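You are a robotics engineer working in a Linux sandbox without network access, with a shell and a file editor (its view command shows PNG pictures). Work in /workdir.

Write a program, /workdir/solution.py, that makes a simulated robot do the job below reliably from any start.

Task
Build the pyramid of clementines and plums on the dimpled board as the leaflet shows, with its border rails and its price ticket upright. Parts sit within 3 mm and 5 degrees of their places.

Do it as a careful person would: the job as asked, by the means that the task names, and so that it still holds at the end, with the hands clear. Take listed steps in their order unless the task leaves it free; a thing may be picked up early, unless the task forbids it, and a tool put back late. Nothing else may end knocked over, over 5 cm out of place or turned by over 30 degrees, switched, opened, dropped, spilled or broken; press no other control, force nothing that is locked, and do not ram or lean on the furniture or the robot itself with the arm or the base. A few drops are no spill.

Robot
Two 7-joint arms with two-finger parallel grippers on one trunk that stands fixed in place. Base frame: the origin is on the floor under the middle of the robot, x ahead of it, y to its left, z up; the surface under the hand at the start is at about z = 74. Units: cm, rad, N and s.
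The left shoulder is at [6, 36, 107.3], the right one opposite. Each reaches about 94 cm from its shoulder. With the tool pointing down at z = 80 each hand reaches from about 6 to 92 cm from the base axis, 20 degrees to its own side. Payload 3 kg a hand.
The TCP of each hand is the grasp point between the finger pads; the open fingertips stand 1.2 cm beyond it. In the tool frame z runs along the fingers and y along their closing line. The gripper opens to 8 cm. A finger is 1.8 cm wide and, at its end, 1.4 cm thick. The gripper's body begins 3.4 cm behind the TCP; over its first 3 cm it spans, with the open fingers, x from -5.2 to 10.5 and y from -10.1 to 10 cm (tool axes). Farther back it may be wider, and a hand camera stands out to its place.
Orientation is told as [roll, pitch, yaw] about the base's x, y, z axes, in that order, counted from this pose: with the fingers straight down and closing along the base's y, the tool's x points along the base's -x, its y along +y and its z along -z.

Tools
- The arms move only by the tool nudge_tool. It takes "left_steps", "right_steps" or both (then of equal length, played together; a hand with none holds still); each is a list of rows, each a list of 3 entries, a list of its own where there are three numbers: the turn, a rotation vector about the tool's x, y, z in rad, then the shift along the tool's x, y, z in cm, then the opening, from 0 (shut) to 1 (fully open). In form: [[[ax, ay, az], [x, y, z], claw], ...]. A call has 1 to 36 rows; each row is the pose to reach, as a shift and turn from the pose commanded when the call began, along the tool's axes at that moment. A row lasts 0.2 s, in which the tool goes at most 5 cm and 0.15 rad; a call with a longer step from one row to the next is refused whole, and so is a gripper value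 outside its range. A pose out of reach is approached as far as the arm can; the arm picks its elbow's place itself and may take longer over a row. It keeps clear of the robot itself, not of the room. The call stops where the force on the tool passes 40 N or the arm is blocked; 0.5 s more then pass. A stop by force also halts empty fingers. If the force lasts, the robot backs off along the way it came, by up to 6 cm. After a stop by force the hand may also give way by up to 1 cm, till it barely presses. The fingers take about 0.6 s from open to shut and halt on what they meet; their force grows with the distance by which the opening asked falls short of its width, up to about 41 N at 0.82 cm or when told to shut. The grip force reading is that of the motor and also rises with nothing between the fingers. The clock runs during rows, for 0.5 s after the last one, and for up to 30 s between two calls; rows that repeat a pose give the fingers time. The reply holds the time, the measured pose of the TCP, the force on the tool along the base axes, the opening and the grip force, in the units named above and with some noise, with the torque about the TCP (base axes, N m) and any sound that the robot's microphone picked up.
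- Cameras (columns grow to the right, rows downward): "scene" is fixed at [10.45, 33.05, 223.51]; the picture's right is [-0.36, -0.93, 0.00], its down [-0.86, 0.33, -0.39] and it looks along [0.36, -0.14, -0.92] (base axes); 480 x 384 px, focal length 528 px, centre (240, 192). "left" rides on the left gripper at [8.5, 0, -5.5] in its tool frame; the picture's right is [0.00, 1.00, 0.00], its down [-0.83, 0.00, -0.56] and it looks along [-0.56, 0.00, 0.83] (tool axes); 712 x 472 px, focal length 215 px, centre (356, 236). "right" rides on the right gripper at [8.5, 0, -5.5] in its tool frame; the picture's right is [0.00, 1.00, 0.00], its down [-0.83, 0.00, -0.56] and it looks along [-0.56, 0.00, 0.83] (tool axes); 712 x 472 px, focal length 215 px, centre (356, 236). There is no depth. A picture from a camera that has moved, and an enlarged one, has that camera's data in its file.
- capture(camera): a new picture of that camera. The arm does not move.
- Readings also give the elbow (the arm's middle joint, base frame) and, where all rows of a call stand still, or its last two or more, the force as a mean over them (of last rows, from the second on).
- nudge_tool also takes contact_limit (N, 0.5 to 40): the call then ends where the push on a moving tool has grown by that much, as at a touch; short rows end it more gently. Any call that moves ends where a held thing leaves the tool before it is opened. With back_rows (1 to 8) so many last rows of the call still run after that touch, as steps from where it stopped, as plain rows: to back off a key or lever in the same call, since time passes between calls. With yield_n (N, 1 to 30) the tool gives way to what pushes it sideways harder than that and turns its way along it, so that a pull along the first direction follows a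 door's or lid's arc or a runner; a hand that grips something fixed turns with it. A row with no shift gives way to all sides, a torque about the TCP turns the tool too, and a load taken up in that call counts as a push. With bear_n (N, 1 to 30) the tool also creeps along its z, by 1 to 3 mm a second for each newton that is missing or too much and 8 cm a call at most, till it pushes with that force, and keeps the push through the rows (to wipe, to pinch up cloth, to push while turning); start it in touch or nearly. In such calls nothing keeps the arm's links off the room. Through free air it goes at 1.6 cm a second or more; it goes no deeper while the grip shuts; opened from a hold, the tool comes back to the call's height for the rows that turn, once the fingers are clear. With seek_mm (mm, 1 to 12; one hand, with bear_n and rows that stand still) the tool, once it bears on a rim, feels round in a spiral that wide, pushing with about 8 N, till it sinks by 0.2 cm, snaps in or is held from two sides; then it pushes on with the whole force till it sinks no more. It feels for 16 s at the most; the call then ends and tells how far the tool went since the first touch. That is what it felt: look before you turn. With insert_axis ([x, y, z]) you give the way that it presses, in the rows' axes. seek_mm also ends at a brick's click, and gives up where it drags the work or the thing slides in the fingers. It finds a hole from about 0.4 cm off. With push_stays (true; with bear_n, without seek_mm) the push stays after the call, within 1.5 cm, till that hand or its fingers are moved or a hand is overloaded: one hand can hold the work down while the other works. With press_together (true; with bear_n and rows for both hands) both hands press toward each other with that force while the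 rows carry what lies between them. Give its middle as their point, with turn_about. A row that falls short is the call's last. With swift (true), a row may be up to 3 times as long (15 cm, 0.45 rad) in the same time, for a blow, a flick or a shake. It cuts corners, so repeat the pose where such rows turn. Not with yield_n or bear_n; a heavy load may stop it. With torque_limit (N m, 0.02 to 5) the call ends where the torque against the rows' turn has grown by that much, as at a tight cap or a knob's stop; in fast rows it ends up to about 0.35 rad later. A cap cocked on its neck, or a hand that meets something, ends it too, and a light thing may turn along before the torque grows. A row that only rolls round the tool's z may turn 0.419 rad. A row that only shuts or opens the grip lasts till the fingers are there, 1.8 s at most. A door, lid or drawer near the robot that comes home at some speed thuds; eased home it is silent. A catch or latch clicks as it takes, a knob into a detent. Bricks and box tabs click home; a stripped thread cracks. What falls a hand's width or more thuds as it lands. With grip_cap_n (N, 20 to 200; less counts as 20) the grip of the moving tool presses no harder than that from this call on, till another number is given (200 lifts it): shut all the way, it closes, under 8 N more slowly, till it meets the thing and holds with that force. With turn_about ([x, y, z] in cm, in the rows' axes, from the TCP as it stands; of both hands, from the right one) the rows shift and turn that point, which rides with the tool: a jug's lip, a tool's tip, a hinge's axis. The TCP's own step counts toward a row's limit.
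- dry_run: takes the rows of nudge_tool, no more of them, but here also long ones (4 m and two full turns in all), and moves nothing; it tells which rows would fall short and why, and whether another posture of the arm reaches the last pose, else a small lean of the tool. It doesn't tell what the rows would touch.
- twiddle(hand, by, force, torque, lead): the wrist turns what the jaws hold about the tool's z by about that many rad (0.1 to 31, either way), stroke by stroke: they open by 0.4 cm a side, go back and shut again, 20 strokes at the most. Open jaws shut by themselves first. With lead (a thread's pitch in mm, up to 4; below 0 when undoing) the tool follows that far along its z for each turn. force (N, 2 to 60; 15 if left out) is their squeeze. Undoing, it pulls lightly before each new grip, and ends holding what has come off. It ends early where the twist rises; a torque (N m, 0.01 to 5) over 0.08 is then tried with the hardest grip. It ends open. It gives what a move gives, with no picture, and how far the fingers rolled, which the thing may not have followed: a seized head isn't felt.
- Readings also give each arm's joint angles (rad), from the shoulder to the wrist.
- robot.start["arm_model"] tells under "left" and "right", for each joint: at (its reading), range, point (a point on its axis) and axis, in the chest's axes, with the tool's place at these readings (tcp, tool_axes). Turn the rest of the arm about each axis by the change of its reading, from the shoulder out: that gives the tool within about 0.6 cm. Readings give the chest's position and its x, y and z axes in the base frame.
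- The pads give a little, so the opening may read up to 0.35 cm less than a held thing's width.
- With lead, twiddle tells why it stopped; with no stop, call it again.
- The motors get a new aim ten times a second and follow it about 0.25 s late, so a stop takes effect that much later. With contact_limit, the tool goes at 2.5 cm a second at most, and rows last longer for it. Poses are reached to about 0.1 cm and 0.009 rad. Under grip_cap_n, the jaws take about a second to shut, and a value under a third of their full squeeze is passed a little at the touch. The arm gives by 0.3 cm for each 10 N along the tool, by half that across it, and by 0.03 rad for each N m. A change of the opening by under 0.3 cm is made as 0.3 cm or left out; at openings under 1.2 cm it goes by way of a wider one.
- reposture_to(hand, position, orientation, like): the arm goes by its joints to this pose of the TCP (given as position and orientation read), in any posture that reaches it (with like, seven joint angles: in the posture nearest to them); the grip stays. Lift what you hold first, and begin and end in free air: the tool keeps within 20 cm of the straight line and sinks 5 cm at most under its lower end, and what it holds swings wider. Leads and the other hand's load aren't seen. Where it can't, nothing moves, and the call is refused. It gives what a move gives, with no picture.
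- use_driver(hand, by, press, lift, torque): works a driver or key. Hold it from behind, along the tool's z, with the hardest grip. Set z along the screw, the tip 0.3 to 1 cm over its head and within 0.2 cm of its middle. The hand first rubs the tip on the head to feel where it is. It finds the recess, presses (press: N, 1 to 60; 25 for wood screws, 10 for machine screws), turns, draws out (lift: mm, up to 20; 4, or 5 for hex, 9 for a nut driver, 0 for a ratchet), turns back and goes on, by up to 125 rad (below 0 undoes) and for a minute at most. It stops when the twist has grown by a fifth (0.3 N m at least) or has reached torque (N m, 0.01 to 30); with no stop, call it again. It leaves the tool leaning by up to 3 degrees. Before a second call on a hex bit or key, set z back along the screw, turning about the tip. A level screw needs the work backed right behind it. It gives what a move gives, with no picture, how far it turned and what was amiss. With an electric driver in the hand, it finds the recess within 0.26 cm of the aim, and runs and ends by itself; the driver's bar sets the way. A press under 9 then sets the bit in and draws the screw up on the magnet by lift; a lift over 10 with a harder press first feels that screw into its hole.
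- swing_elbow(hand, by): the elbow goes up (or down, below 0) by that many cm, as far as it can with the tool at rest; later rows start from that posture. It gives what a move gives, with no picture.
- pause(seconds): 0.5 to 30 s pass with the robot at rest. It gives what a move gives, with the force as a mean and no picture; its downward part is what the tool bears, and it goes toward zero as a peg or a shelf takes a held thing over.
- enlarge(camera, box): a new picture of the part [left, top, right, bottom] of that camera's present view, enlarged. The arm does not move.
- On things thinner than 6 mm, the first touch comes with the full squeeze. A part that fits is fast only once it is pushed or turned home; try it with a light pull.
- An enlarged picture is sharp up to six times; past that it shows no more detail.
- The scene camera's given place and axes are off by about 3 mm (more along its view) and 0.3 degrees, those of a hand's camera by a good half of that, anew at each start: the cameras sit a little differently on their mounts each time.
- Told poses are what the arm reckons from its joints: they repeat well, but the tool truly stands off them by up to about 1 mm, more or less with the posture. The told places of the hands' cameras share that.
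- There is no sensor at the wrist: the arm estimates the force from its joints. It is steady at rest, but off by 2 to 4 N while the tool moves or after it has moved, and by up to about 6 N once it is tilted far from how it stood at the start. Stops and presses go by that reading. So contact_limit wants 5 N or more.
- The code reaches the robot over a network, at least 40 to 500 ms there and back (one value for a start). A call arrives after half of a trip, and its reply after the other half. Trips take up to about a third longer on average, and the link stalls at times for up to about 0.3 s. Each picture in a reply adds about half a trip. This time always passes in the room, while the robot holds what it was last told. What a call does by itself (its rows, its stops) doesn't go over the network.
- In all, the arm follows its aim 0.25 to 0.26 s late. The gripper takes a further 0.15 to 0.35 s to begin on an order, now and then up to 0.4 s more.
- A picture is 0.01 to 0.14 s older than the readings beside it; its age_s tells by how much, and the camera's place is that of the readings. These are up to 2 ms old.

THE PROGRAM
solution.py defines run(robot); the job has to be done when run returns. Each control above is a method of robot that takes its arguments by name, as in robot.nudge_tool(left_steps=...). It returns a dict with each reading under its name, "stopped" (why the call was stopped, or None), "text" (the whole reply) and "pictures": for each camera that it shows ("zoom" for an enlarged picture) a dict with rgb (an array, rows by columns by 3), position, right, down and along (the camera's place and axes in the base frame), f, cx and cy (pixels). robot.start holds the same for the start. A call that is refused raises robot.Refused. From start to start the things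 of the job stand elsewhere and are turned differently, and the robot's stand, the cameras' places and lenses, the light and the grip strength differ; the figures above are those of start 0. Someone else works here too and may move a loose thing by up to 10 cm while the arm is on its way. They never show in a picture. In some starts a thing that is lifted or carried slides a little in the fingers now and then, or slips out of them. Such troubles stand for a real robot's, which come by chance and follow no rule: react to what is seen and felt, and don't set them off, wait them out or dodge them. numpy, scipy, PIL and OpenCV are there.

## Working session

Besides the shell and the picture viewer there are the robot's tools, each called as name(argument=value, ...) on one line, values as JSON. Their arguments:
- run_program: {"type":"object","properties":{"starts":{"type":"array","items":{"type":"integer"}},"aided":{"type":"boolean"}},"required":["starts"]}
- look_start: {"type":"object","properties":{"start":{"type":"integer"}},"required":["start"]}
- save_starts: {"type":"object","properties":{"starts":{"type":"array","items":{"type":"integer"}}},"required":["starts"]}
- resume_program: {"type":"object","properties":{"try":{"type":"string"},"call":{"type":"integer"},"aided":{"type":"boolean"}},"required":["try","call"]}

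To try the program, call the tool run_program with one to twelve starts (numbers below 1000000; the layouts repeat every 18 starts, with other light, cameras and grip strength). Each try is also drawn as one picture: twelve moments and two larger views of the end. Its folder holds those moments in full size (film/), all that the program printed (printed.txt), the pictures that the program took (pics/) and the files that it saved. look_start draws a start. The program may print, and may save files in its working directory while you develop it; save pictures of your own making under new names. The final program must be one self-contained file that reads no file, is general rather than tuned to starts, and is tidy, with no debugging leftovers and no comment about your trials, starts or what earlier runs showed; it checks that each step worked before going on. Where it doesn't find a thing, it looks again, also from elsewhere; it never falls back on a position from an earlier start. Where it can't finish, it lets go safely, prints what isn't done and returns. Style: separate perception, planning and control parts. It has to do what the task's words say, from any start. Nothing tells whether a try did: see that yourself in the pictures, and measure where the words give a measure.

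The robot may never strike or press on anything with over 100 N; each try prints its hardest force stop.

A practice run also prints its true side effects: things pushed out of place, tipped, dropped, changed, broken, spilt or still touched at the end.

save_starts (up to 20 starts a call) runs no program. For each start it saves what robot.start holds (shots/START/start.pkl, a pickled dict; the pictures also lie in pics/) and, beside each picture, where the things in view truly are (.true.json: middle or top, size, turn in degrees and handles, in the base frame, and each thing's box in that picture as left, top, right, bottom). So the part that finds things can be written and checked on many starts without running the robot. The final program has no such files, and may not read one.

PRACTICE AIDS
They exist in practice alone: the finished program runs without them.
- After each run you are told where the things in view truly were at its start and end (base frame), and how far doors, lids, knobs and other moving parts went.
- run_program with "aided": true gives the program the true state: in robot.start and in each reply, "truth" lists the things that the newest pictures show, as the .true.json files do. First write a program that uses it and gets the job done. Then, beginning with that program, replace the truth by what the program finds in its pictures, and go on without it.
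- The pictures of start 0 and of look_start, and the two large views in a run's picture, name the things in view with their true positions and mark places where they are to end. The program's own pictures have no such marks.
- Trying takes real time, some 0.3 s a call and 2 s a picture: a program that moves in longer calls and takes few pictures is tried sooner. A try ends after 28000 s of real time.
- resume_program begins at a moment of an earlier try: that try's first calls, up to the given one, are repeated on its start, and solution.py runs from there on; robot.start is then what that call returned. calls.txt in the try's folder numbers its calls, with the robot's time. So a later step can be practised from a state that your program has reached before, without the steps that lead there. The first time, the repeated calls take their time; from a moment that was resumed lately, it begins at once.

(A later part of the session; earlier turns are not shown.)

```bash
cd /workdir && cat src/b_vision.py src/c_search.py
```

```text
# ======================================================================================================
# Perception: pictures, colours and edges
# ======================================================================================================

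DARK_INSIDE = np.ones(3) / np.sqrt(3)
BRIGHT_INSIDE = -DARK_INSIDE
ANY_STEP = np.zeros(3)
GREEN_INSIDE = np.array([1.0, -1.0, 0.0]) * 2.0
RED_INSIDE = -GREEN_INSIDE
ORANGE_INSIDE = np.array([-1.0, 0.3, 0.7])
WARM_INSIDE = np.array([-1.0, -1.0, 2.0])


class Camera:
    """How far a hand camera sits off its told place, and the colour in which it sees the table top."""

    def __init__(self):
        self.offset = np.zeros(6)
        self.balance = np.ones(3, np.float32)


class View:
    """One picture of a hand camera."""

    def __init__(self, picture, camera, gap):
        axes = np.array([picture["right"], picture["down"], picture["along"]], float).T
        self.told = Pose(picture["position"], Rotation.from_matrix(axes).as_matrix())
        self.camera, self.f = camera, picture["f"]
        self.centre = np.array([picture["cx"], picture["cy"]]) - 0.5
        self.tool = self.told @ CAMERA_MOUNT.inv()
        self.hand = [part.placed(self.tool) for part in finger_solids(gap) + HAND_BODY]
        self.image = cv2.GaussianBlur(np.asarray(picture["rgb"], np.float32), (0, 0), 0.7)
        self.image /= np.percentile(self.image[:410, :, 1], 75)
        self.size = np.array(self.image.shape[1::-1])
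        self.slopes = [cv2.Sobel(self.image, -1, 1 - k, k, ksize=3, scale=1 / 8) for k in (0, 1)]

    @property
    def pose(self):
        return self.told.changed(self.camera.offset)

    def project(self, points, pose=None):
        local = (pose or self.pose).into(points)
        return self.centre + self.f * local[..., :2] / np.maximum(local[..., 2:], 1e-3)

    def sees(self, points, solids=(), own=()):
        """Which points lie in the picture, hidden neither by the hand nor by solids nor by their own thing."""
        eye, pixels = self.pose.p, self.project(points)
        seen = ((pixels > 3) & (pixels < self.size - 4)).all(-1)
        for parts, grow in ((self.hand, 0.25), (solids, 0.12), (own, -0.04)):
            for part in parts:
                seen[seen] = ~part.hides(eye, points[seen], grow)
        return seen

    def sample(self, image, pixels):
        pixels = pixels.astype(np.float32)
        return cv2.remap(image, pixels[..., 0], pixels[..., 1], cv2.INTER_LINEAR, borderMode=cv2.BORDER_REPLICATE)

    def shade(self, name, pixels):
        """How much the pixels have the named colour, from 0 to 1; or their log brightness."""
        logs = np.log(self.sample(self.image, pixels) / self.camera.balance + 0.04)
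        light = logs[..., 1]
        red, blue = logs[..., 0] - light, logs[..., 2] - light
        if name == "light":
            return light
        if name == "clementine":
            return ramp(red, 0.22, 0.36) * ramp(red - blue, 0.55, 0.8)
        if name == "plum":
            return ramp(red, 0.08, 0.18) * ramp(blue, 0.12, 0.25)
        if name == "green rail":
            return ramp(red, -0.15, -0.3) * ramp(blue, 0.25, 0.12)
        if name == "brown":
            return ramp(red, 0.07, 0.14) * ramp(blue, 0.1, 0.02) * ramp(red - blue, 0.75, 0.55)
        if name == "table":
            return ramp(np.hypot(red, blue), 0.08, 0.04) * ramp(light, -1.2, -0.8)
        if name == "black":
            return ramp(light, -0.7, -1.1) * ramp(red, 0.1, 0.03) * ramp(blue, 0.4, 0.28)
        return ramp(np.hypot(red + 0.03, blue - 0.1), 0.2, 0.12) * ramp(light, -0.1, 0.25)

    def trace(self, points, tangents, outwards, cues, reach):
        """Looks across each model edge, up to reach cm, for the edge in the picture.
        Returns the edges' normals, the pixels found and how strong the edges are there."""
        pixels = self.project(points)
        along = unit(self.project(points + 0.05 * tangents) - pixels)
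        normals = along[:, ::-1] * [1, -1]
        normals *= np.where(((self.project(points + 0.05 * outwards) - pixels) * normals).sum(-1) < 0, -1, 1)[:, None]
        span = np.maximum(reach * self.f / self.pose.into(points)[:, 2], 2.0)
        steps = np.linspace(-1, 1, 41)
        line = pixels[:, None] + normals[:, None] * (span[:, None] * steps)[..., None]
        slope = sum(self.sample(self.slopes[k], line + side * along[:, None]) * normals[:, k, None, None]
                    for k in (0, 1) for side in (-1, 0, 1)) / (3 * self.camera.balance)
        grey = slope.mean(-1, keepdims=True)
        answer = np.where(cues.any(-1)[:, None], (slope * cues[:, None]).sum(-1), norm(grey + 2.5 * (slope - grey)))
        peaks = (answer[:, 1:-1] >= answer[:, :-2]) & (answer[:, 1:-1] > answer[:, 2:])
        best = 1 + np.argmax(peaks * answer[:, 1:-1] * np.exp(-steps[1:-1] ** 2), axis=1)
        rows = np.arange(len(points))
        strength = np.maximum(answer[rows, best], 0) * peaks[rows, best - 1]
        crest = np.maximum(answer - 0.7 * strength[:, None], 0)
        crest *= np.abs(steps - steps[best][:, None]) * span[:, None] < np.maximum(1.5, 0.06 * span[:, None])
        middle = (crest * steps).sum(1) / (crest.sum(1) + 1e-9)
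        return normals, pixels + normals * (middle * span)[:, None], strength


class Edges:
    """Points on a thing's edges, in its own frame.  An edge with two faces counts only as an outline."""

    def __init__(self):
        self.rows = np.zeros((0, 6, 3))

    def add(self, points, tangents, outwards, cue, faces=(0 * X, 0 * X)):
        self.rows = np.concatenate([self.rows, np.stack(np.broadcast_arrays(points, tangents, outwards, cue, *faces), 1)])
        return self

    def line(self, a, b, outward, cue, step, faces=(0 * X, 0 * X)):
        a, b = np.array(a, float), np.array(b, float)
        count = max(2, int(norm(b - a) / step))
        shares = (np.arange(count) + 0.75) / (count + 0.5)
        return self.add(a + shares[:, None] * (b - a), unit(b - a), outward, cue, faces)

    def rectangle(self, x, y, z, cue, step):
        for k, side in enumerate((-1, 1)):
            self.line((x[k], y[0], z), (x[k], y[1], z), side * X, cue, step)
            self.line((x[0], y[k], z), (x[1], y[k], z), side * Y, cue, step)
        return self

    def circle(self, centre, radius, cue, count):
        angles = np.arange(count) * 2 * np.pi / count
        spokes = np.stack([np.cos(angles), np.sin(angles), 0 * angles], 1)
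        return self.add(centre + radius * spokes, np.cross(Z, spokes), spokes, cue)

    def prism(self, profile, half, cue, step):
        """The outline of a profile (x, z; anticlockwise) that is drawn out along y."""
        corners = [np.array([x, 0, z], float) for x, z in profile]
        for before, a, b in zip(np.roll(corners, 1, 0), corners, np.roll(corners, -1, 0)):
            face, last = unit(np.cross(Y, b - a)), unit(np.cross(Y, a - before))
            for side in (-Y, Y):
                self.line(a + side * half, b + side * half, face + side, cue, step, (face, side))
            if last @ (b - a) < 0:
                self.line(a - Y * half, a + Y * half, face + last, cue, min(step, 0.3), (face, last))
        return self

    def facing(self, eye):
        sides = [((eye - self.rows[:, 0]) * self.rows[:, k]).sum(-1) for k in (4, 5)]
        return self.rows[sides[0] * sides[1] <= 0]


def oblong(half, top):
    return [(-half, 0), (half, 0), (half, top), (-half, top)]


def model_edges():
    board = Edges().prism(oblong(BOARD_X[1], BOARD_TOP), np.ptp(BOARD_Y) / 2, RED_INSIDE, 1.0)
    board.rows[:, 0, 1] += np.mean(BOARD_Y)
    for x, y in DIMPLES:
        board.circle(np.array([x, y, BOARD_TOP]), DIMPLE_R, DARK_INSIDE, 24)
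    for half, cue in ((SLOT_BLOCK_HALF, BRIGHT_INSIDE), (SLOT_HALF, DARK_INSIDE)):
        board.rectangle(both(half[0]), SLOT_Y + np.array(both(half[1])), SLOT_TOP, cue, 0.5)
    tab = RAIL_TOP / 2
    green = Edges().prism([(-RAIL_HALF, 0), (RAIL_HALF, 0), (RAIL_HALF, tab), (RAIL_BODY, tab), (RAIL_BODY, RAIL_TOP),
                           (-RAIL_BODY, RAIL_TOP), (-RAIL_BODY, tab), (-RAIL_HALF, tab)], RAIL_SIDE, GREEN_INSIDE, 0.4)
    white = Edges().rectangle(both(RAIL_HALF), both(RAIL_SIDE), RAIL_TOP, BRIGHT_INSIDE, 0.4)
    for x in both(PEG_AT):
        green.circle(np.array([x, 0, tab]), HOLE_R, DARK_INSIDE, 20)
        white.circle(np.array([x, 0, RAIL_TOP]), HOLE_R, DARK_INSIDE, 20)
    leaflet = Edges().line(*LEAFLET_FACE.out([-Y * LEAFLET_HALF, Y * LEAFLET_HALF]), -Z, BRIGHT_INSIDE, 0.7)
    for side in (-Y, Y):
        leaflet.line(*LEAFLET_FACE.out([side * LEAFLET_HALF, side * LEAFLET_HALF + Z * LEAFLET_SLANT]), side,
                     BRIGHT_INSIDE, 0.7)
    table = Edges().prism(oblong(TABLE_HALF[0], TABLE_THICK), TABLE_HALF[1], BRIGHT_INSIDE, 1.5)
    table.rows = table.rows[table.rows[:, 0, 0] < TABLE_HALF[0]]
    table.rows[:, 0, 2] -= TABLE_THICK
    return {"board": board, "green rail": green, "white rail": white, "leaflet": leaflet, "table": table,
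            "ticket": Edges().prism(oblong(TICKET_HALF[0], TICKET_TOP), TICKET_HALF[1], DARK_INSIDE, 0.25),
            "holder": Edges().prism(oblong(HOLDER_HALF[0], HOLDER_TOP), HOLDER_HALF[1], RED_INSIDE, 0.4)}


EDGES = model_edges()


def edges_from(thing, eye):
    """The rows (point, tangent, outward, cue) of the thing's edges as they face an eye."""
    eye = thing.pose.into(eye)
    if thing.kind not in FRUITS:
        return EDGES[thing.kind].facing(eye)
    share = min(FRUIT_R / norm(eye), 0.95)
    axes = np.linalg.svd(eye[None])[2][[1, 2, 0]]
    axes[1:] = np.cross(unit(eye), axes[0]), unit(eye)
    cue = ORANGE_INSIDE if thing.kind == "clementine" else ANY_STEP
    rows = Edges().circle(Z * FRUIT_R * share, FRUIT_R * np.sqrt(1 - share ** 2), cue, 48).rows
    rows[:, :3] = rows[:, :3] @ axes
    return rows


class Sighting:
    """The edges of one thing as they were traced in one view."""

    def __init__(self, thing, view, others, reach):
        rows = edges_from(thing, view.pose.p)
        own = [] if thing.kind in FRUITS else thing.solids
        rows = rows[view.sees(thing.pose.out(rows[:, 0]), solids_of(others, thing), own)]
        self.view, self.points, self.count = view, thing.pose.out(rows[:, 0]), len(rows)
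        if self.count:
            self.normals, self.pixels, strength = view.trace(
                self.points, rows[:, 1] @ thing.pose.R.T, rows[:, 2] @ thing.pose.R.T, rows[:, 3], reach)
            self.weights = ramp(strength, 0.01, 0.03)
            self.scale = view.f / view.pose.into(self.points)[:, 2]

    def misses(self, motion, camera_pose):
        """How many pixels each model edge lies off the traced one once the thing has made a motion."""
        return ((self.view.project(motion.out(self.points), camera_pose) - self.pixels) * self.normals).sum(-1)


ON_A_LEVEL = (3.0, 3.0, 1e-3, 1e-4, 1e-4, 0.3)
NEARLY_LEVEL = (3.0, 3.0, 0.03, 1e-4, 1e-4, 0.3)
ANY_PLACE = (3.0, 3.0, 3.0, 1e-4, 1e-4, 1e-4)
ANY_POSE = (1.0, 1.0, 1.0, 0.2, 0.2, 0.2)
REACHES = (0.7, 0.45, 0.25, 0.15)


def fit(thing, views, others, freedom=ON_A_LEVEL, reaches=REACHES, riders=()):
    """Moves the thing, with its riders, onto its edges in the views; freedom tells how far it may well be off along
    and about its own axes.  Returns the share of the edge points in sight that were found, and their number."""
    members = [thing, *riders]
    start, freedom, twist = thing.pose, np.array(freedom), np.zeros(6)
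    seats = [start.inv() @ member.pose for member in members]
    for reach in reaches:
        sightings = [s for s in (Sighting(m, view, others, reach) for m in members for view in views) if s.count]
        if sum(s.count for s in sightings) < 8:
            return 0.0, 0
        weights = np.concatenate([s.weights for s in sightings])
        scales = np.concatenate([s.scale for s in sightings])
        eyes, back = [s.view.pose for s in sightings], thing.pose.inv()

        def misses(t):
            motion = start.changed(t) @ back
            return np.concatenate([s.misses(motion, eye) for s, eye in zip(sightings, eyes)])

        for _ in range(4):
            miss = misses(twist)
            slopes = np.stack([(misses(twist + d) - miss) * 1e4 for d in np.eye(6) * 1e-4], 1)
            trust = weights * np.minimum(scales / 6, 1) ** 2 / (1 + (miss / np.maximum(0.5, 0.25 * reach * scales)) ** 2) ** 2
            twist = twist - np.linalg.solve(slopes.T * trust @ slopes + np.diag(freedom ** -2),
                                            slopes.T * trust @ miss + twist / freedom ** 2)
        for member, seat in zip(members, seats):
            member.pose = start.changed(twist) @ seat
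    found = weights * (np.abs(misses(twist)) < np.maximum(1.0 if len(views) == 1 else 1.4, 0.07 * scales))
    return float(np.average(found, weights=scales ** 2)), len(found)


def calibrate(camera, board, views, others):
    """Finds how the camera sits on its mount from views of the board with the hand turned differently.
    The unknowns are the camera's offset, the board's x, y and yaw, and the arm's own error in each view."""
    doubt = np.array([0.1, 0.1, 0.25, 0.005, 0.005, 0.004, 3.0, 3.0, 0.3] + [0.06, 0.06, 0.06] * len(views))
    start, state = board.pose, np.concatenate([camera.offset, np.zeros(len(doubt) - 6)])
    own = [start] * len(views)
    for reach in (0.6, 0.3, 0.15):
        sightings = [Sighting(Thing("board", pose), view, [o for o in others if o is not board], reach)
                     for pose, view in zip(own, views)]

        def poses(s):
            return [(start @ Pose.level(s[6], s[7], 0, s[8])).shifted(error) for error in s[9:].reshape(-1, 3)]

        def misses(s):
            parts = [g.misses(new @ old.inv(), g.view.told.changed(s[:6])) * g.weights
                     for g, new, old in zip(sightings, poses(s), own) if g.count]
            return np.concatenate(parts + [1.2 * s / doubt])

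        state = least_squares(misses, state, x_scale=doubt, loss="soft_l1", f_scale=0.4).x
        camera.offset, own = state[:6], poses(state)
    board.pose = start @ Pose.level(state[6], state[7], 0, state[8])


# ======================================================================================================
# Perception: searching the table for things
# ======================================================================================================

class Chart:
    """What some views show of level planes over a part of the room, as maps with rows along x."""

    def __init__(self, views, low, high, cell, solids=()):
        self.views, self.low, self.cell, self.solids = views, np.array(low, float), cell, solids
        self.x, self.y = np.meshgrid(np.arange(low[0], high[0], cell), np.arange(low[1], high[1], cell), indexing="ij")
        self.planes = {}

    def plane(self, z):
        if z not in self.planes:
            points = np.stack([self.x, self.y, np.full_like(self.x, z)], -1)
            self.planes[z] = []
            for view in self.views:
                coarse = view.sees(points[::2, ::2], self.solids)
                seen = coarse.repeat(2, 0).repeat(2, 1)[:self.x.shape[0], :self.x.shape[1]]
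                weight = seen * (30 / norm(points - view.pose.p)) ** 4
                self.planes[z].append((view, view.project(points), weight))
        return self.planes[z]

    def map(self, name, z, unseen=0.0):
        total, weights = 1e-4 * unseen, 1e-4
        for view, pixels, weight in self.plane(z):
            total, weights = total + weight * view.shade(name, pixels), weights + weight
        return (total / weights).astype(np.float32)

    def pits(self, z, radius):
        """How much darker a disc is than the ring around it."""
        light = self.map("light", z)
        return ramp(self.correlate(light, [(ring(1.5 * radius), 1), (ring(0.65 * radius), -1)]), 0.03, 0.3)

    def correlate(self, image, groups, yaw=0.0):
        """At each cell, the weighted sum of the image's means over groups of points around it."""
        size = int(max(norm(points).max() for points, _ in groups) / self.cell) + 2
        kernel = np.zeros((2 * size + 1, 2 * size + 1), np.float32)
        for points, weight in groups:
            cells = np.rint(points @ turn(Z * yaw)[:2, :2].T / self.cell).astype(int) + size
            np.add.at(kernel, (cells[:, 0], cells[:, 1]), weight / len(points))
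        return cv2.filter2D(image.astype(np.float32), -1, kernel, borderType=cv2.BORDER_CONSTANT)

    def match(self, layers, yaws, z, count=1, apart=1.5):
        """The best level poses for a template of layers (map, groups), each with its score."""
        best, best_yaw = np.full(self.x.shape, -np.inf), np.zeros(self.x.shape)
        for yaw in yaws:
            score = sum(self.correlate(image, groups, yaw) for image, groups in layers)
            best_yaw[score > best] = yaw
            best = np.maximum(best, score)
        found = []
        for _ in range(count):
            at = np.unravel_index(np.argmax(best), best.shape)
            found.append((float(best[at]), Pose.level(self.x[at], self.y[at], z, best_yaw[at])))
            best[np.hypot(self.x - self.x[at], self.y - self.y[at]) < apart] = -np.inf
        return found


def patch(x, y, step=0.25):
    spans = [np.linspace(a, b, int((b - a) / step) + 1) for a, b in (x, y)]
    return np.stack(np.meshgrid(*spans), -1).reshape(-1, 2)


def frame(x, y, inner, outer, step=0.25):
    """The points between two distances outside a rectangle (inside it, where they are below 0)."""
    points = patch((x[0] - outer, x[1] + outer), (y[0] - outer, y[1] + outer), step)
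    return points[(np.abs(points - [np.mean(x), np.mean(y)]) - [np.ptp(x) / 2, np.ptp(y) / 2]).max(-1) >= inner]


def ring(radius):
    angles = np.arange(24) * np.pi / 12
    return radius * np.stack([np.cos(angles), np.sin(angles)], 1)


def disc(radius):
    points = patch(both(radius), both(radius))
    return points[norm(points) <= radius]


def degrees(first, last, step):
    return np.radians(np.arange(first, last + 1e-6, step))


def find_table(views):
    """The table top is brighter than what lies beyond its front and its ends."""
    chart = Chart(views, (0, -110), (125, 110), 1.0)
    light = chart.map("light", TABLE_Z, -1.0)
    depth, width = TABLE_HALF
    groups = []
    for side in (-1, 1):
        groups.append((patch(-depth + side * np.array([1.5, 1.5]), both(width), 1.0), side))
        groups += [(patch((-depth, depth / 2), (end - np.sign(end) * side * 1.5,) * 2, 1.0), side / 2) for end in both(width)]
    score, pose = chart.match([(light, groups)], degrees(-20, 20, 1), TABLE_Z)[0]
    table = Thing("table", pose)
    return table if score > 0.5 and fit(table, views, [], reaches=(2.0, 1.2, 0.6, 0.3))[0] > 0.4 else None


def set_balance(view, table):
    """The commonest colour on the table top is its own."""
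    points = patch((1 - TABLE_HALF[0], 6), both(TABLE_HALF[1] - 1), 0.5)
    points = table.pose.out(np.column_stack([points, 0 * points[:, 0]]))
    logs = np.log(view.sample(view.image, view.project(points[view.sees(points)])[None])[0] + 1e-3)
    logs = logs[logs[:, 1] > np.median(logs[:, 1]) - 0.1]
    chroma = logs - logs[:, 1:2]
    tint = np.median(chroma, axis=0)
    for share in (60, 40, 30):
        off = norm(chroma - tint)
        tint = np.median(chroma[off <= np.percentile(off, share)], axis=0)
    view.camera.balance = np.exp(tint)


def table_chart(views, table, cell=0.25, solids=()):
    corners = table.pose.out([(x, y, 0) for x in both(TABLE_HALF[0]) for y in both(TABLE_HALF[1])])
    return Chart(views, corners.min(0)[:2] - 1, corners.max(0)[:2] + 1, cell, solids)


def find_leaflet(views, table):
    """The leaflet's foot is where its paper begins to hide the table top."""
    chart = table_chart(views, table, 0.5)
    wide, sides = both(LEAFLET_HALF - 0.5), np.array([0, LEAFLET_HALF + 1.5])
    beside = np.concatenate([patch((-1.5, 1.5), both(1.0)) + side * sides for side in (-1, 1)])
    layers = [(chart.map("white", TABLE_Z), [(patch((0.5, 3), wide), 1), (patch((-2.5, -0.5), wide), -1), (beside, -0.5)]),
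              (chart.map("table", TABLE_Z), [(patch((0.5, 8), wide), -1), (patch((-1.5, -0.5), wide), 0.5), (beside, 0.5)])]
    best = None
    for _, pose in chart.match(layers, [table.pose.yaw], TABLE_Z, 4, 1.5):
        leaflet = Thing("leaflet", pose)
        support = fit(leaflet, views, [], ON_A_LEVEL[:5] + (1e-4,), (1.5, 1.0, 0.5, 0.3))[0]
        if support > (best[0] + 0.05 if best else 0.3) and table.pose.into(leaflet.pose.p)[0] > 0:
            best = support, leaflet


def find_board(views, table, others):
    chart = table_chart(views, table, solids=[s for other in others for s in other.solids])
    top = TABLE_Z + BOARD_TOP
    brown = chart.map("brown", top)
    layers = [(chart.pits(top, DIMPLE_R) * brown, [(DIMPLES, 1)])]
    score, pose = chart.match(layers, degrees(0, 88, 2), TABLE_Z)[0]
    tries = []
    for quarter in range(4):
        board = Thing("board", pose @ Pose.level(0, 0, 0, quarter * np.pi / 2))
        tries.append((fit(board, views, others)[0], board))
    support, board = max(tries, key=lambda t: t[0])
    return board if score > 0.3 and support > 0.5 else None


def find_rails(kind, count, views, table, others):
    chart = table_chart(views, table, solids=[s for other in others if other.kind == "leaflet" for s in other.solids])
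    top = TABLE_Z + RAIL_TOP
    length = RAIL_BODY if kind == "green rail" else RAIL_HALF
    colour = chart.map(kind, top)
    pits = chart.pits(top if kind == "white rail" else TABLE_Z + RAIL_TOP / 2, HOLE_R * 1.1)
    layers = [(colour, [(patch(both(length - 0.2), both(0.8)), 1), (frame(both(RAIL_HALF), both(RAIL_SIDE), 0.4, 1.0), -0.6)]),
              (pits, [(np.array([[-PEG_AT, 0], [PEG_AT, 0]]), 0.3)])]
    found = []
    for score, pose in chart.match(layers, degrees(0, 178, 2), TABLE_Z, count + 4, 2.5):
        rail = Thing(kind, pose)
        if score > 0.6 and len(found) < count and fit(rail, views, others + found)[0] > 0.55 \
                and not any(overlap(rail, other) for other in others + found if other.kind in RAILS):
            found.append(rail)
    return found


def overlap(rail, other):
    spine = rail.pose.out(np.outer(np.linspace(-7, 7, 8), X) + Z * RAIL_TOP / 2)
    return (other.solids[0].distance(spine) < 0.3).any()


def colour_share(fruit, views, others):
    """How much of the fruit's visible face has its colour; near views count most."""
    total, weight = 0.0, 1e-12
    for view in views:
        rim, to_eye = edges_from(fruit, view.pose.p)[::3, 0], view.pose.p - fruit.pose.p
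        face = np.concatenate([unit(rim * share + unit(to_eye) * (1 - share) * 2) for share in (0.3, 0.5, 0.7)])
        face = fruit.pose.p + FRUIT_R * face
        face = face[view.sees(face, solids_of(others, fruit))]
        if len(face):
            total += view.shade(fruit.kind, view.project(face)[None]).sum() / norm(to_eye) ** 4
            weight += len(face) / norm(to_eye) ** 4
    return total / weight


def find_fruits(kind, count, views, table, others, heights=(2.8,)):
    """Up to count fruits of a kind, besides those among the others."""
    chart = table_chart(views, table, 0.4, [s for other in others if other.kind == "leaflet" for s in other.solids])
    guesses = []
    for height in heights:
        layers = [(chart.map(kind, TABLE_Z + height), [(disc(2.5), 1), (ring(3.4), -0.25)])]
        guesses += chart.match(layers, [0.0], TABLE_Z + height, 20, 3.0)
    found = []
    for score, pose in sorted(guesses, key=lambda guess: -guess[0]):
        known = [other for other in others + found if other.kind in FRUITS]
        if score < 0.45 or len(found) == count or any(norm(pose.p - other.pose.p) < 3.0 for other in known):
            continue
        fruit = Thing(kind, pose)
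        support, number = fit(fruit, views, others + found, (1.0, 1.0, 1.0) + ANY_PLACE[3:], (1.0,) + REACHES)
        if support > 0.5 and number > 15 and colour_share(fruit, views, others + found) > 0.6 \
                and fruit.pose.p[2] > TABLE_Z + 1.8 and all(norm(fruit.pose.p - other.pose.p) > 4.3 for other in known):
            found.append(fruit)
    return found


def find_ticket(views, table, others):
    """The ticket and the holder that it stands in."""
    chart = table_chart(views, table, solids=[s for other in others for s in other.solids])
    x, y = both(HOLDER_HALF[0]), both(HOLDER_HALF[1])
    face = patch(both(TICKET_HALF[0] - 0.2), (0, 0))
    layers = [(chart.map("brown", TABLE_Z + HOLDER_TOP, 0.3), [(frame(x, y, -0.9, -0.1), 1), (frame(x, y, 1.0, 2.0), -1)])]
    beyond = np.array([(end, 0) for end in both(TICKET_HALF[0] + 2.0)])
    layers += [(chart.map("black", TABLE_Z + height, 0.2), [(face, 0.3), (beyond, -0.3)]) for height in (2.0, 3.6, 5.2)]
    layers += [(chart.map("black", TABLE_Z + 6.5), [(face, -0.3)])]
    best = None
    for _, pose in chart.match(layers, degrees(0, 177, 3), TABLE_Z, 4, 1.0):
        holder, ticket = Thing("holder", pose), Thing("ticket", pose.shifted(Z * TICKET_FOOT))
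        support = fit(holder, views, others + [ticket])[0]
        ticket.pose = holder.pose.shifted(Z * TICKET_FOOT)
        support = min(support, fit(ticket, views, others + [holder])[0])
        if support > (best[0] if best else 0.4):
            best = support, ticket, holder
    return best and best[1:]
```

```bash
cd /workdir && cat src/d_scene.py src/e_plan.py
```

```text
# ======================================================================================================
# Perception: keeping track of the things
# ======================================================================================================

PARTS = {kind: sum(place.kind == kind for place in PLACES) for kind in WIDTH}
IN_THE_HAND = {"fruit": (0.5, 0.1, 0.5, 1e-4, 1e-4, 1e-4), "plank": (0.5, 0.1, 0.15, 0.003, 0.05, 0.01)}


def in_sight(thing, view, others):
    """The share of the thing's edges that a view shows."""
    points = thing.pose.out(edges_from(thing, view.pose.p)[:, 0])
    return view.sees(points, solids_of(others, thing)).mean()


class Scene:
    def __init__(self):
        self.table = self.leaflet = self.board = None
        self.things = []

    def loose(self, kind=None):
        return [thing for thing in self.things if thing.kind in ([kind] if kind else PARTS)
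                and not thing.place and not thing.hold]

    def placed(self):
        return [thing for thing in self.things if thing.place]

    def empty(self, places):
        return [place for place in places if not any(thing.place is place for thing in self.things)]

    def missing(self, kind):
        return PARTS[kind] - sum(thing.kind == kind for thing in self.things)

    def space(self, but=None):
        return Space(self.table, [thing for thing in self.things if thing is not but and not thing.hold])

    def forget(self, thing):
        note("lost", thing.kind, thing.pose.p)
        self.things.remove(thing)

    def find_setting(self, views):
        """The table, the leaflet and the board."""
        self.table = find_table(views)
        if self.table:
            for view in views[-2:]:
                set_balance(view, self.table)
            self.leaflet = find_leaflet(views, self.table)
        self.things = [self.leaflet] if self.leaflet else []
        return bool(self.leaflet)

    def refine_setting(self, views):
        fit(self.table, views, self.things, reaches=(1.0, 0.5, 0.3))
        self.leaflet.pose = Pose(self.leaflet.pose.p, self.table.pose.R)
        fit(self.leaflet, views, self.things, ON_A_LEVEL[:5] + (1e-4,), (1.0, 0.6, 0.3))

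    def find_board(self, views):
        self.board = find_board(views, self.table, self.things)
        self.things += [self.board] if self.board else []
        return bool(self.board)

    def discover(self, views):
        """Searches the views for the parts that are not accounted for."""
        for kind in FRUITS + RAILS:
            if self.missing(kind):
                finder = find_fruits if kind in FRUITS else find_rails
                found = finder(kind, self.missing(kind), views, self.table, self.things)
                self.things += found
                if len(found) < 2:
                    note("found", kind, [f.pose.p for f in found])
        if self.missing("ticket"):
            self.things = [thing for thing in self.things if thing.kind != "holder"]
            self.things += find_ticket(views, self.table, self.things) or []

    def track_board(self, view):
        before = [thing.pose for thing in [self.board] + self.placed()]
        support, count = fit(self.board, [view], self.things, (1, 1, 0.03, 1e-4, 1e-4, 0.1), riders=self.placed())
        note("  board", round(support, 2), count, (before[0].inv() @ self.board.pose).p, np.degrees(self.board.pose.yaw - before[0].yaw))
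        if support < 0.4:
            for thing, pose in zip([self.board] + self.placed(), before):
                thing.pose = pose
        return support >= 0.4

    def track_held(self, thing, view):
        thing.pose = view.tool @ thing.hold
        freedom = IN_THE_HAND["fruit" if thing.kind in FRUITS else "plank"]
        support, count = fit(thing, [view], self.things, freedom, (0.8, 0.5, 0.3, 0.15, 0.1))
        change = (view.tool @ thing.hold).inv() @ thing.pose
        note("  held", round(support, 2), count, change.p, np.degrees(rotation_vector(change.R)))
        if support > 0.4:
            thing.hold = view.tool.inv() @ thing.pose
        thing.pose = view.tool @ thing.hold
        return support > 0.4

    def track_loose(self, view, wanted=None):
        """Brings the loose parts near the camera up to date, and looks for those that are no longer where they were."""
        count = len(self.things)
        for thing in self.loose():
            if thing is wanted or norm(thing.pose.p - view.pose.p) < 28 and in_sight(thing, view, self.things) > 0.7:
                before = thing.pose
                freedom = (1, 1, 0.1) + ANY_PLACE[3:] if thing.kind in FRUITS else ON_A_LEVEL
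                support = fit(thing, [view], self.things, freedom, (0.9,) + REACHES)[0]
                coloured = thing.kind not in FRUITS or colour_share(thing, [view], self.things) > 0.6
                if thing is wanted or support < 0.5 or not coloured:
                    note("  loose", thing.kind, round(support, 2), coloured, thing.pose.p - before.p)
                if support < 0.4 or not coloured:
                    self.forget(thing)
        if len(self.things) < count:
            self.discover([view])

    def sits(self, place, views):
        """Whether the views show the right part at a place."""
        home = self.board.pose @ place.pose
        thing = Thing(place.kind, home)
        others = [other for other in self.things if other.place is not place]
        fruit = place.kind in FRUITS
        support = fit(thing, views, others, (0.5, 0.5, 0.3, 1e-4, 1e-4, 1e-4) if fruit else (0.3, 0.3, 0.3, 0.02, 0.02, 0.03))[0]
        off = home.inv() @ thing.pose
        share = colour_share(thing, views, others) if fruit else 1
        note("  sits", place.kind, round(support, 2), round(share, 2), off.p, np.degrees(rotation_vector(off.R)))
        return support > 0.35 and share > 0.6 and norm(off.p) < (0.6 if fruit else 0.35) \
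            and norm(rotation_vector(off.R)) < np.radians(5)


# ======================================================================================================
# Planning: stances of the hand, the room around the arm, and routes
# ======================================================================================================
# A stance is (x, y, z, yaw, lean x, lean y): fingers down, turned by yaw, then pointing towards the lean.
# A side is 1 for the left arm and -1 for the right one.

def stance_axes(stances):
    stances = np.asarray(stances, float)
    return turn(stances[..., 5:6] * X - stances[..., 4:5] * Y) @ turn(stances[..., 3:4] * Z) @ FINGERS_DOWN


def stance_pose(stance):
    return Pose(stance[:3], stance_axes(stance))


def bearing(side, points):
    return np.arctan2(points[..., 1] - side * SHOULDER[1], points[..., 0] - SHOULDER[0])


def stance_of(side, pose):
    """The stance of a tool pose, with the yaw as the wrist gets there."""
    lean = unit(pose.R[:2, 2]) * np.arccos(np.clip(-pose.R[2, 2], -1, 1))
    yaw = Pose(pose.p, turn([-lean[1], lean[0], 0]) @ pose.R @ FINGERS_DOWN).yaw
    middle = bearing(side, pose.p) + side * WRIST_TURN.mean()
    return np.array([*pose.p, middle + wrap(yaw - middle), *lean])


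def moved(stances, shift):
    return stances + np.concatenate(np.broadcast_arrays(shift, np.zeros(3)), -1)


def drawn_back(stances, distance):
    return moved(stances, -distance * stance_axes(stances)[..., 2])


def between(a, b, step, turn_step):
    """Stances from just after a up to b."""
    count = int(max(norm(b[:3] - a[:3]) / step, norm(b[3:] - a[3:]) / turn_step)) + 1
    return a + np.outer(np.arange(1, count + 1) / count, b - a)


def arm_balls(side, stances):
    """The wrist's middle, and the centres and radii of balls that cover the wrist and the forearm."""
    tcp, along = stances[:, :3], stance_axes(stances)[:, :, 2]
    ahead = unit((tcp - WRIST_BACK * along - SHOULDER * [1, side, 1]) * [1, 1, 0])
    forearm = unit(ahead - 0.5 * Z)
    across = unit(forearm - along * (forearm * along).sum(-1, keepdims=True))
    wrist, inwards = tcp - WRIST_BACK * along - WRIST_ASIDE * across, side * np.cross(along, across)
    balls = [(tcp - back * along, 4.6) for back in (14, 17, 20, 23, 26)]
    balls += [(wrist + 4.4 * across, 5.0), (wrist, 5.6), (wrist + 4 * inwards, 5.6), (wrist + 8 * inwards, 5.4),
              (wrist + 7 * inwards - 7 * forearm, 5.0), (wrist - 16 * forearm, 7.0)]
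    return wrist, np.stack([centre for centre, _ in balls], 1), np.array([radius for _, radius in balls])


def strain(side, stances):
    """0 where the arm is at ease, rising to 1 at the end of its reach, and infinite beyond."""
    stretch = norm(arm_balls(side, stances)[0] - SHOULDER * [1, side, 1])
    twist = side * (stances[:, 3] - bearing(side, stances))
    spare = np.min([(stretch - STRETCH[0]) / 3, (STRETCH[1] - stretch) / 2,
                    (twist - WRIST_TURN[0]) / 0.3, (WRIST_TURN[1] - twist) / 0.3], axis=0)
    return np.where(spare < 0, np.inf, ramp(spare, 1, 0))


class Space:
    """What the arm has to keep clear of, each solid with the berth that it should be given."""

    FAR = 4.0

    def __init__(self, table, things):
        depth, width = TABLE_HALF
        room = [(Box.span(both(99), both(99), (-9, 0)), 1.4), (Box.span((depth, 99), both(99), (0, 99)), 1.6)]
        for side in (-1, 1):
            room += [(Box.span((-depth - 15, depth), (side * (width + 2), side * 99), (0, 12)), 1.6),
                     (Box.span((depth - 16, depth), (side * (width + 1), side * 99), (0, 30)), 1.6)]
        self.obstacles = [(solid.placed(table.pose), berth) for solid, berth in room]
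        for thing in things:
            berth = 1.6 if thing.kind == "leaflet" else 0.5 if thing.place or thing.kind == "board" else 0.9
            self.obstacles += [(solid, berth) for solid in thing.solids]
        self.table, self.things = table, things

    def gaps(self, side, stances, gap, load=(), obstacles=None):
        """The distance, for each stance and each obstacle, of the arm and of the solids in its hand."""
        boxes = finger_solids(gap) + HAND_BODY + HAND_FITTINGS + [part for part in load if isinstance(part, Box)]
        parts = boxes + [part for part in load if isinstance(part, Ball)]
        wire = np.concatenate([box.wire(0.7) for box in boxes])
        tcp, axes = stances[:, :3], stance_axes(stances)
        _, centres, radii = arm_balls(side, stances)
        middle = tcp - 5 * axes[:, :, 2]
        span = norm(wire + 5 * Z).max() + self.FAR
        gaps = []
        for solid, _ in obstacles or self.obstacles:
            least = np.minimum((solid.distance(centres) - radii).min(1), self.FAR)
            near = solid.distance(middle) < span
            if near.any():
                probes, radius = (solid.wire(999), 0) if isinstance(solid, Box) else (solid.centre[None], solid.radius)
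                probes = (probes - tcp[near, None]) @ axes[near]
                found = [part.distance(probes).min(1) - radius for part in parts]
                if isinstance(solid, Box):
                    turned = axes[near].transpose(0, 2, 1)
                    found.append(solid.distance(tcp[near, None] + wire @ turned).min(1))
                    found += [solid.distance(tcp[near] + ball.centre @ turned) - ball.radius for ball in parts[len(boxes):]]
                least[near] = np.minimum(least[near], np.min(found, axis=0))
            gaps.append(least)
        return np.stack(gaps, 1)

    def crowding(self, side, stances, gap, load=()):
        """0 with a full berth all round, growing as the berth shrinks, and fast once a touch is likely."""
        share = (self.gaps(side, stances, gap, load) / [berth for _, berth in self.obstacles]).min(1)
        return 5 * np.maximum(1 - share, 0) ** 2 + 60 * np.maximum(0.15 - share, 0)

    def route(self, side, start, goal, gap, load=()):
        """Stances that lead to the goal over the things on the table, or None."""
        goods = Box.span(both(99), both(99), (0, 5.7)).placed(self.table.pose)
        obstacles = self.obstacles + [(goods, 0.3)]
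        berths = 1.0 + np.array([berth for _, berth in obstacles])
        ends = np.array([start, goal])
        end_gaps = self.gaps(side, ends, gap, load, obstacles)
        nodes = np.concatenate([ends, self.detours(start), self.detours(goal)])
        nodes = nodes[np.isfinite(strain(side, nodes)) | (np.arange(len(nodes)) < 2)]
        costs = norm((nodes[:, None] - nodes) * [1, 1, 1.3, 8, 15, 15]) + 0.5
        checked = set()
        while True:
            total, before = dijkstra(costs, indices=1, return_predecessors=True)
            if not np.isfinite(total[0]):
                return None
            chain = [0]
            while chain[-1] != 1:
                chain.append(before[chain[-1]])
            legs = [leg for leg in zip(chain, chain[1:]) if leg not in checked]
            if not legs:
                return nodes[chain[1:]]
            for a, b in legs:
                stances = between(nodes[a], nodes[b], 1.2, 0.1)
                gaps = self.gaps(side, stances, gap, load, obstacles)
                slack = 0.12 * norm(stances[:, None, :3] - ends[:, :3])[..., None] - 0.1
                needed = np.minimum(berths, (end_gaps + slack).min(1))
                blocked = (gaps < np.minimum(needed, 0.3 * berths))[:, :-1].any() or np.isinf(strain(side, stances[3:])).any()
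                costs[a, b] = costs[b, a] = np.inf if blocked else costs[a, b] + 40 * max(0, (needed - gaps).max())
                checked |= {(a, b), (b, a)}

    def detours(self, stance):
        """Stances above, beside and short of a stance, which lead round the leaflet and over the pyramid."""
        shifts = [0 * X]
        for leaflet in (thing for thing in self.things if thing.kind == "leaflet"):
            x, y, _ = leaflet.pose.into(stance[:3])
            if x > -14:
                aside = (0, 4 * np.sign(y), 9 * np.sign(y)) if abs(y) > LEAFLET_HALF - 5 else (0,)
                shifts = [leaflet.pose.R @ (back, out, 0) for back in (0, -14 - x) for out in aside]
        return np.array([moved(stance, shift + Z * rise) for shift in shifts for rise in (0, 3.5, 7, 12)][1:])


# ======================================================================================================
# Planning: how to take a part and how to put it down
# ======================================================================================================

HALF_TURN = Pose.level(0, 0, 0, np.pi)
FRUIT_DEPTH = 0.5
APPROACH, LIFT = 4.5, 3.0
HOPELESS = 16.0


class Move:
    """A stance at which the fingers open to gap or shut from it; hold is the part's pose in the tool frame."""

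    def __init__(self, side, stance, gap, hold, cost):
        self.side, self.stance, self.gap, self.hold, self.cost = side, stance, gap, hold, cost


def best_stance(space, side, stances, costs, gap, bound=np.inf):
    """The index and cost of the best stance under the bound, with the room on the way in and out counted in."""
    stations = [(stances, 1.0), (drawn_back(stances, APPROACH), 0.4), (moved(stances, Z * LIFT), 0.3),
                (drawn_back(stances, APPROACH / 2), 0.2)]
    costs = costs + np.max([strain(side, station) for station, _ in stations], axis=0)
    best, order = None, np.argsort(costs)
    for first in range(0, len(order), 32):
        batch = order[first:first + 32]
        for station, weight in stations:
            batch = batch[costs[batch] < bound]
            if len(batch):
                costs[batch] += weight * space.crowding(side, station[batch], gap)
        if len(batch) and costs[batch].min() < bound:
            best = batch[np.argmin(costs[batch])]
            bound = costs[best]
    return best, bound


def turning_cost(stances, now):
    change = norm(stances[:, 3:] - now[3:])
    return 0.12 * change + 0.2 * (change > 0.06)


def attitudes(first_yaw, leans, ways):
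    """Rows of (yaw, lean x, lean y) all round."""
    leans = [(0, 0)] + [lean * np.array([np.cos(way), np.sin(way)]) for lean in np.radians(leans)
                        for way in first_yaw + np.arange(ways) * 2 * np.pi / ways]
    return np.array([[yaw, *lean] for yaw in wrap(first_yaw, np.pi / 12) + degrees(-270, 270, 15) for lean in leans])


def round_stances(centre, rows, inside):
    """Stances of these attitudes that bring the point inside, of the tool frame, to the centre."""
    stances = np.column_stack([np.tile(centre, (len(rows), 1)), rows])
    return moved(stances, -(stance_axes(stances) @ np.asarray(inside)[..., None])[..., 0])


def plan_fruit_take(space, side, fruit, now, last=None):
    """An option is an attitude and the fruit's place between the fingers.  In a tight corner the best options of a
    coarse grid are improved by sampling ever closer around them; last is an earlier plan to start from."""
    middle = Z * FRUIT_DEPTH

    def best_of(options, gap, price, bound=np.inf):
        stances = round_stances(fruit.pose.p, options[:, :3], options[:, 3:])
        spare = gap / 2 - FRUIT_R - np.abs(options[:, 4])
        costs = price + 2 * norm(options[:, 1:3]) + norm((options[:, 3:] - middle) * [2, 0.8, 1]) + turning_cost(stances, now)
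        best, cost = best_stance(space, side, stances, np.where(spare < 0.35, np.inf, costs), gap, bound)
        return None if best is None else Move(side, stances[best], gap, Pose(options[best, 3:]), cost)

    def improved(move):
        random = np.random.default_rng(0)
        for width in 0.7 ** np.arange(6):
            options = [*move.stance[3:], *move.hold.p] + width * random.normal(0, (0.15, 0.1, 0.1, 0.15, 0.4, 0.2), (80, 6))
            options[:, 3:] = np.clip(options[:, 3:], (-0.25, -1.0, 0.1), (0.25, 1.0, 0.65))
            move = best_of(options, move.gap, 0.5, move.cost) or move
        return move

    if last:
        move = best_of(np.array([[*last.stance[3:], *last.hold.p]]), last.gap, 0)
        if move and move.cost < max(last.cost + 0.5, 1.5):
            return move
    grid = attitudes(0.0, (12, 24, 35), 8)
    grid = np.column_stack([grid, np.tile(middle, (len(grid), 1))])
    moves = [best_of(grid, 7.2, 0, 1.5) or best_of(grid, 5.9, 0.6, 1.8)]
    if not moves[0]:
        grid[:, 4] = 0.7
        grid = np.concatenate([grid, grid * [1, 1, 1, 1, -1, 1], grid * [1, 1, 1, 1, 0, 1]])
        sector = np.floor(grid[:, 0] / np.radians(45))
        moves = [best_of(grid[sector == k], 7.8, 0.5, 80) for k in np.unique(sector)]
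        moves = [improved(move) for move in sorted(filter(None, moves), key=lambda move: move.cost)[:3]]
    return min((move for move in moves if move.cost < HOPELESS), key=lambda move: move.cost, default=None)


def plank_holds(kind):
    """Ways to hold a rail or the ticket, the best first: shifted along it, and pitched about the closing line."""
    if kind == "ticket":
        height, shifts, pitches = TICKET_TOP - 0.1, (0, -1.5, 1.5, -2.7, 2.7), (0, -15, 15, -28, 28)
    else:
        height, shifts, pitches = RAIL_TOP - 0.35, (-1.8, -3.5, 0, 2.5, -5.5), (0, -12, 12, -24, 24)
    holds = [(Pose((-shift, 0, height), turn(Y * np.radians(pitch)) @ FINGERS_DOWN).inv(), 0.3 * k + abs(pitch) / 20)
             for k, shift in enumerate(shifts) for pitch in pitches]
    return sorted(holds, key=lambda option: option[1])


def plank_stances(side, pose, hold):
    return np.array([stance_of(side, end @ hold.inv()) for end in (pose, pose @ HALF_TURN)])


def plan_plank_take(space, side, plank, target, now):
    """A rail or the ticket has to be taken in such a way that it can then be put at the target."""
    move, width = None, WIDTH[plank.kind]
    for hold, price in plank_holds(plank.kind):
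        put = price < (move.cost if move else HOPELESS) and plan_put(space, side, plank.kind, hold, target, now)
        stances = plank_stances(side, plank.pose, hold)
        for spare, extra in ((2.0, 0), (1.2, 0.2), (0.7, 0.6)) if put else ():
            costs = price + extra + put.cost + turning_cost(stances, now)
            best, cost = best_stance(space, side, stances, costs, width + spare, move.cost if move else 2 * HOPELESS)
            if best is not None and cost - put.cost < HOPELESS:
                move = Move(side, stances[best], width + spare, hold, cost)
    return move


def plan_take(space, side, thing, target, now, last=None):
    """The space is that without the thing."""
    if thing.kind in FRUITS:
        return plan_fruit_take(space, side, thing, now, last)
    return plan_plank_take(space, side, thing, target, now)


def plan_put(space, side, kind, hold, target, now):
    """How to put down a part that is held so.  Where the fingers have no room, a fruit is let go a little higher."""
    gap = max(WIDTH[kind] + 0.8, 1.4)
    if kind in FRUITS:
        stances = round_stances(target.p, attitudes(target.yaw, (16,), 8), hold.p)
        drops = np.repeat((0.1, 0.4, 0.7, 1.0, 1.4, 1.9), len(stances))
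        stances = moved(np.tile(stances, (6, 1)), np.outer(drops, Z))
        costs = drops + 1.5 * norm(stances[:, 4:])
    else:
        stances, costs = plank_stances(side, target, hold), 0
    best, cost = best_stance(space, side, stances, costs + turning_cost(stances, now), gap, HOPELESS)
    return None if best is None else Move(side, stances[best], gap, hold, cost)
```

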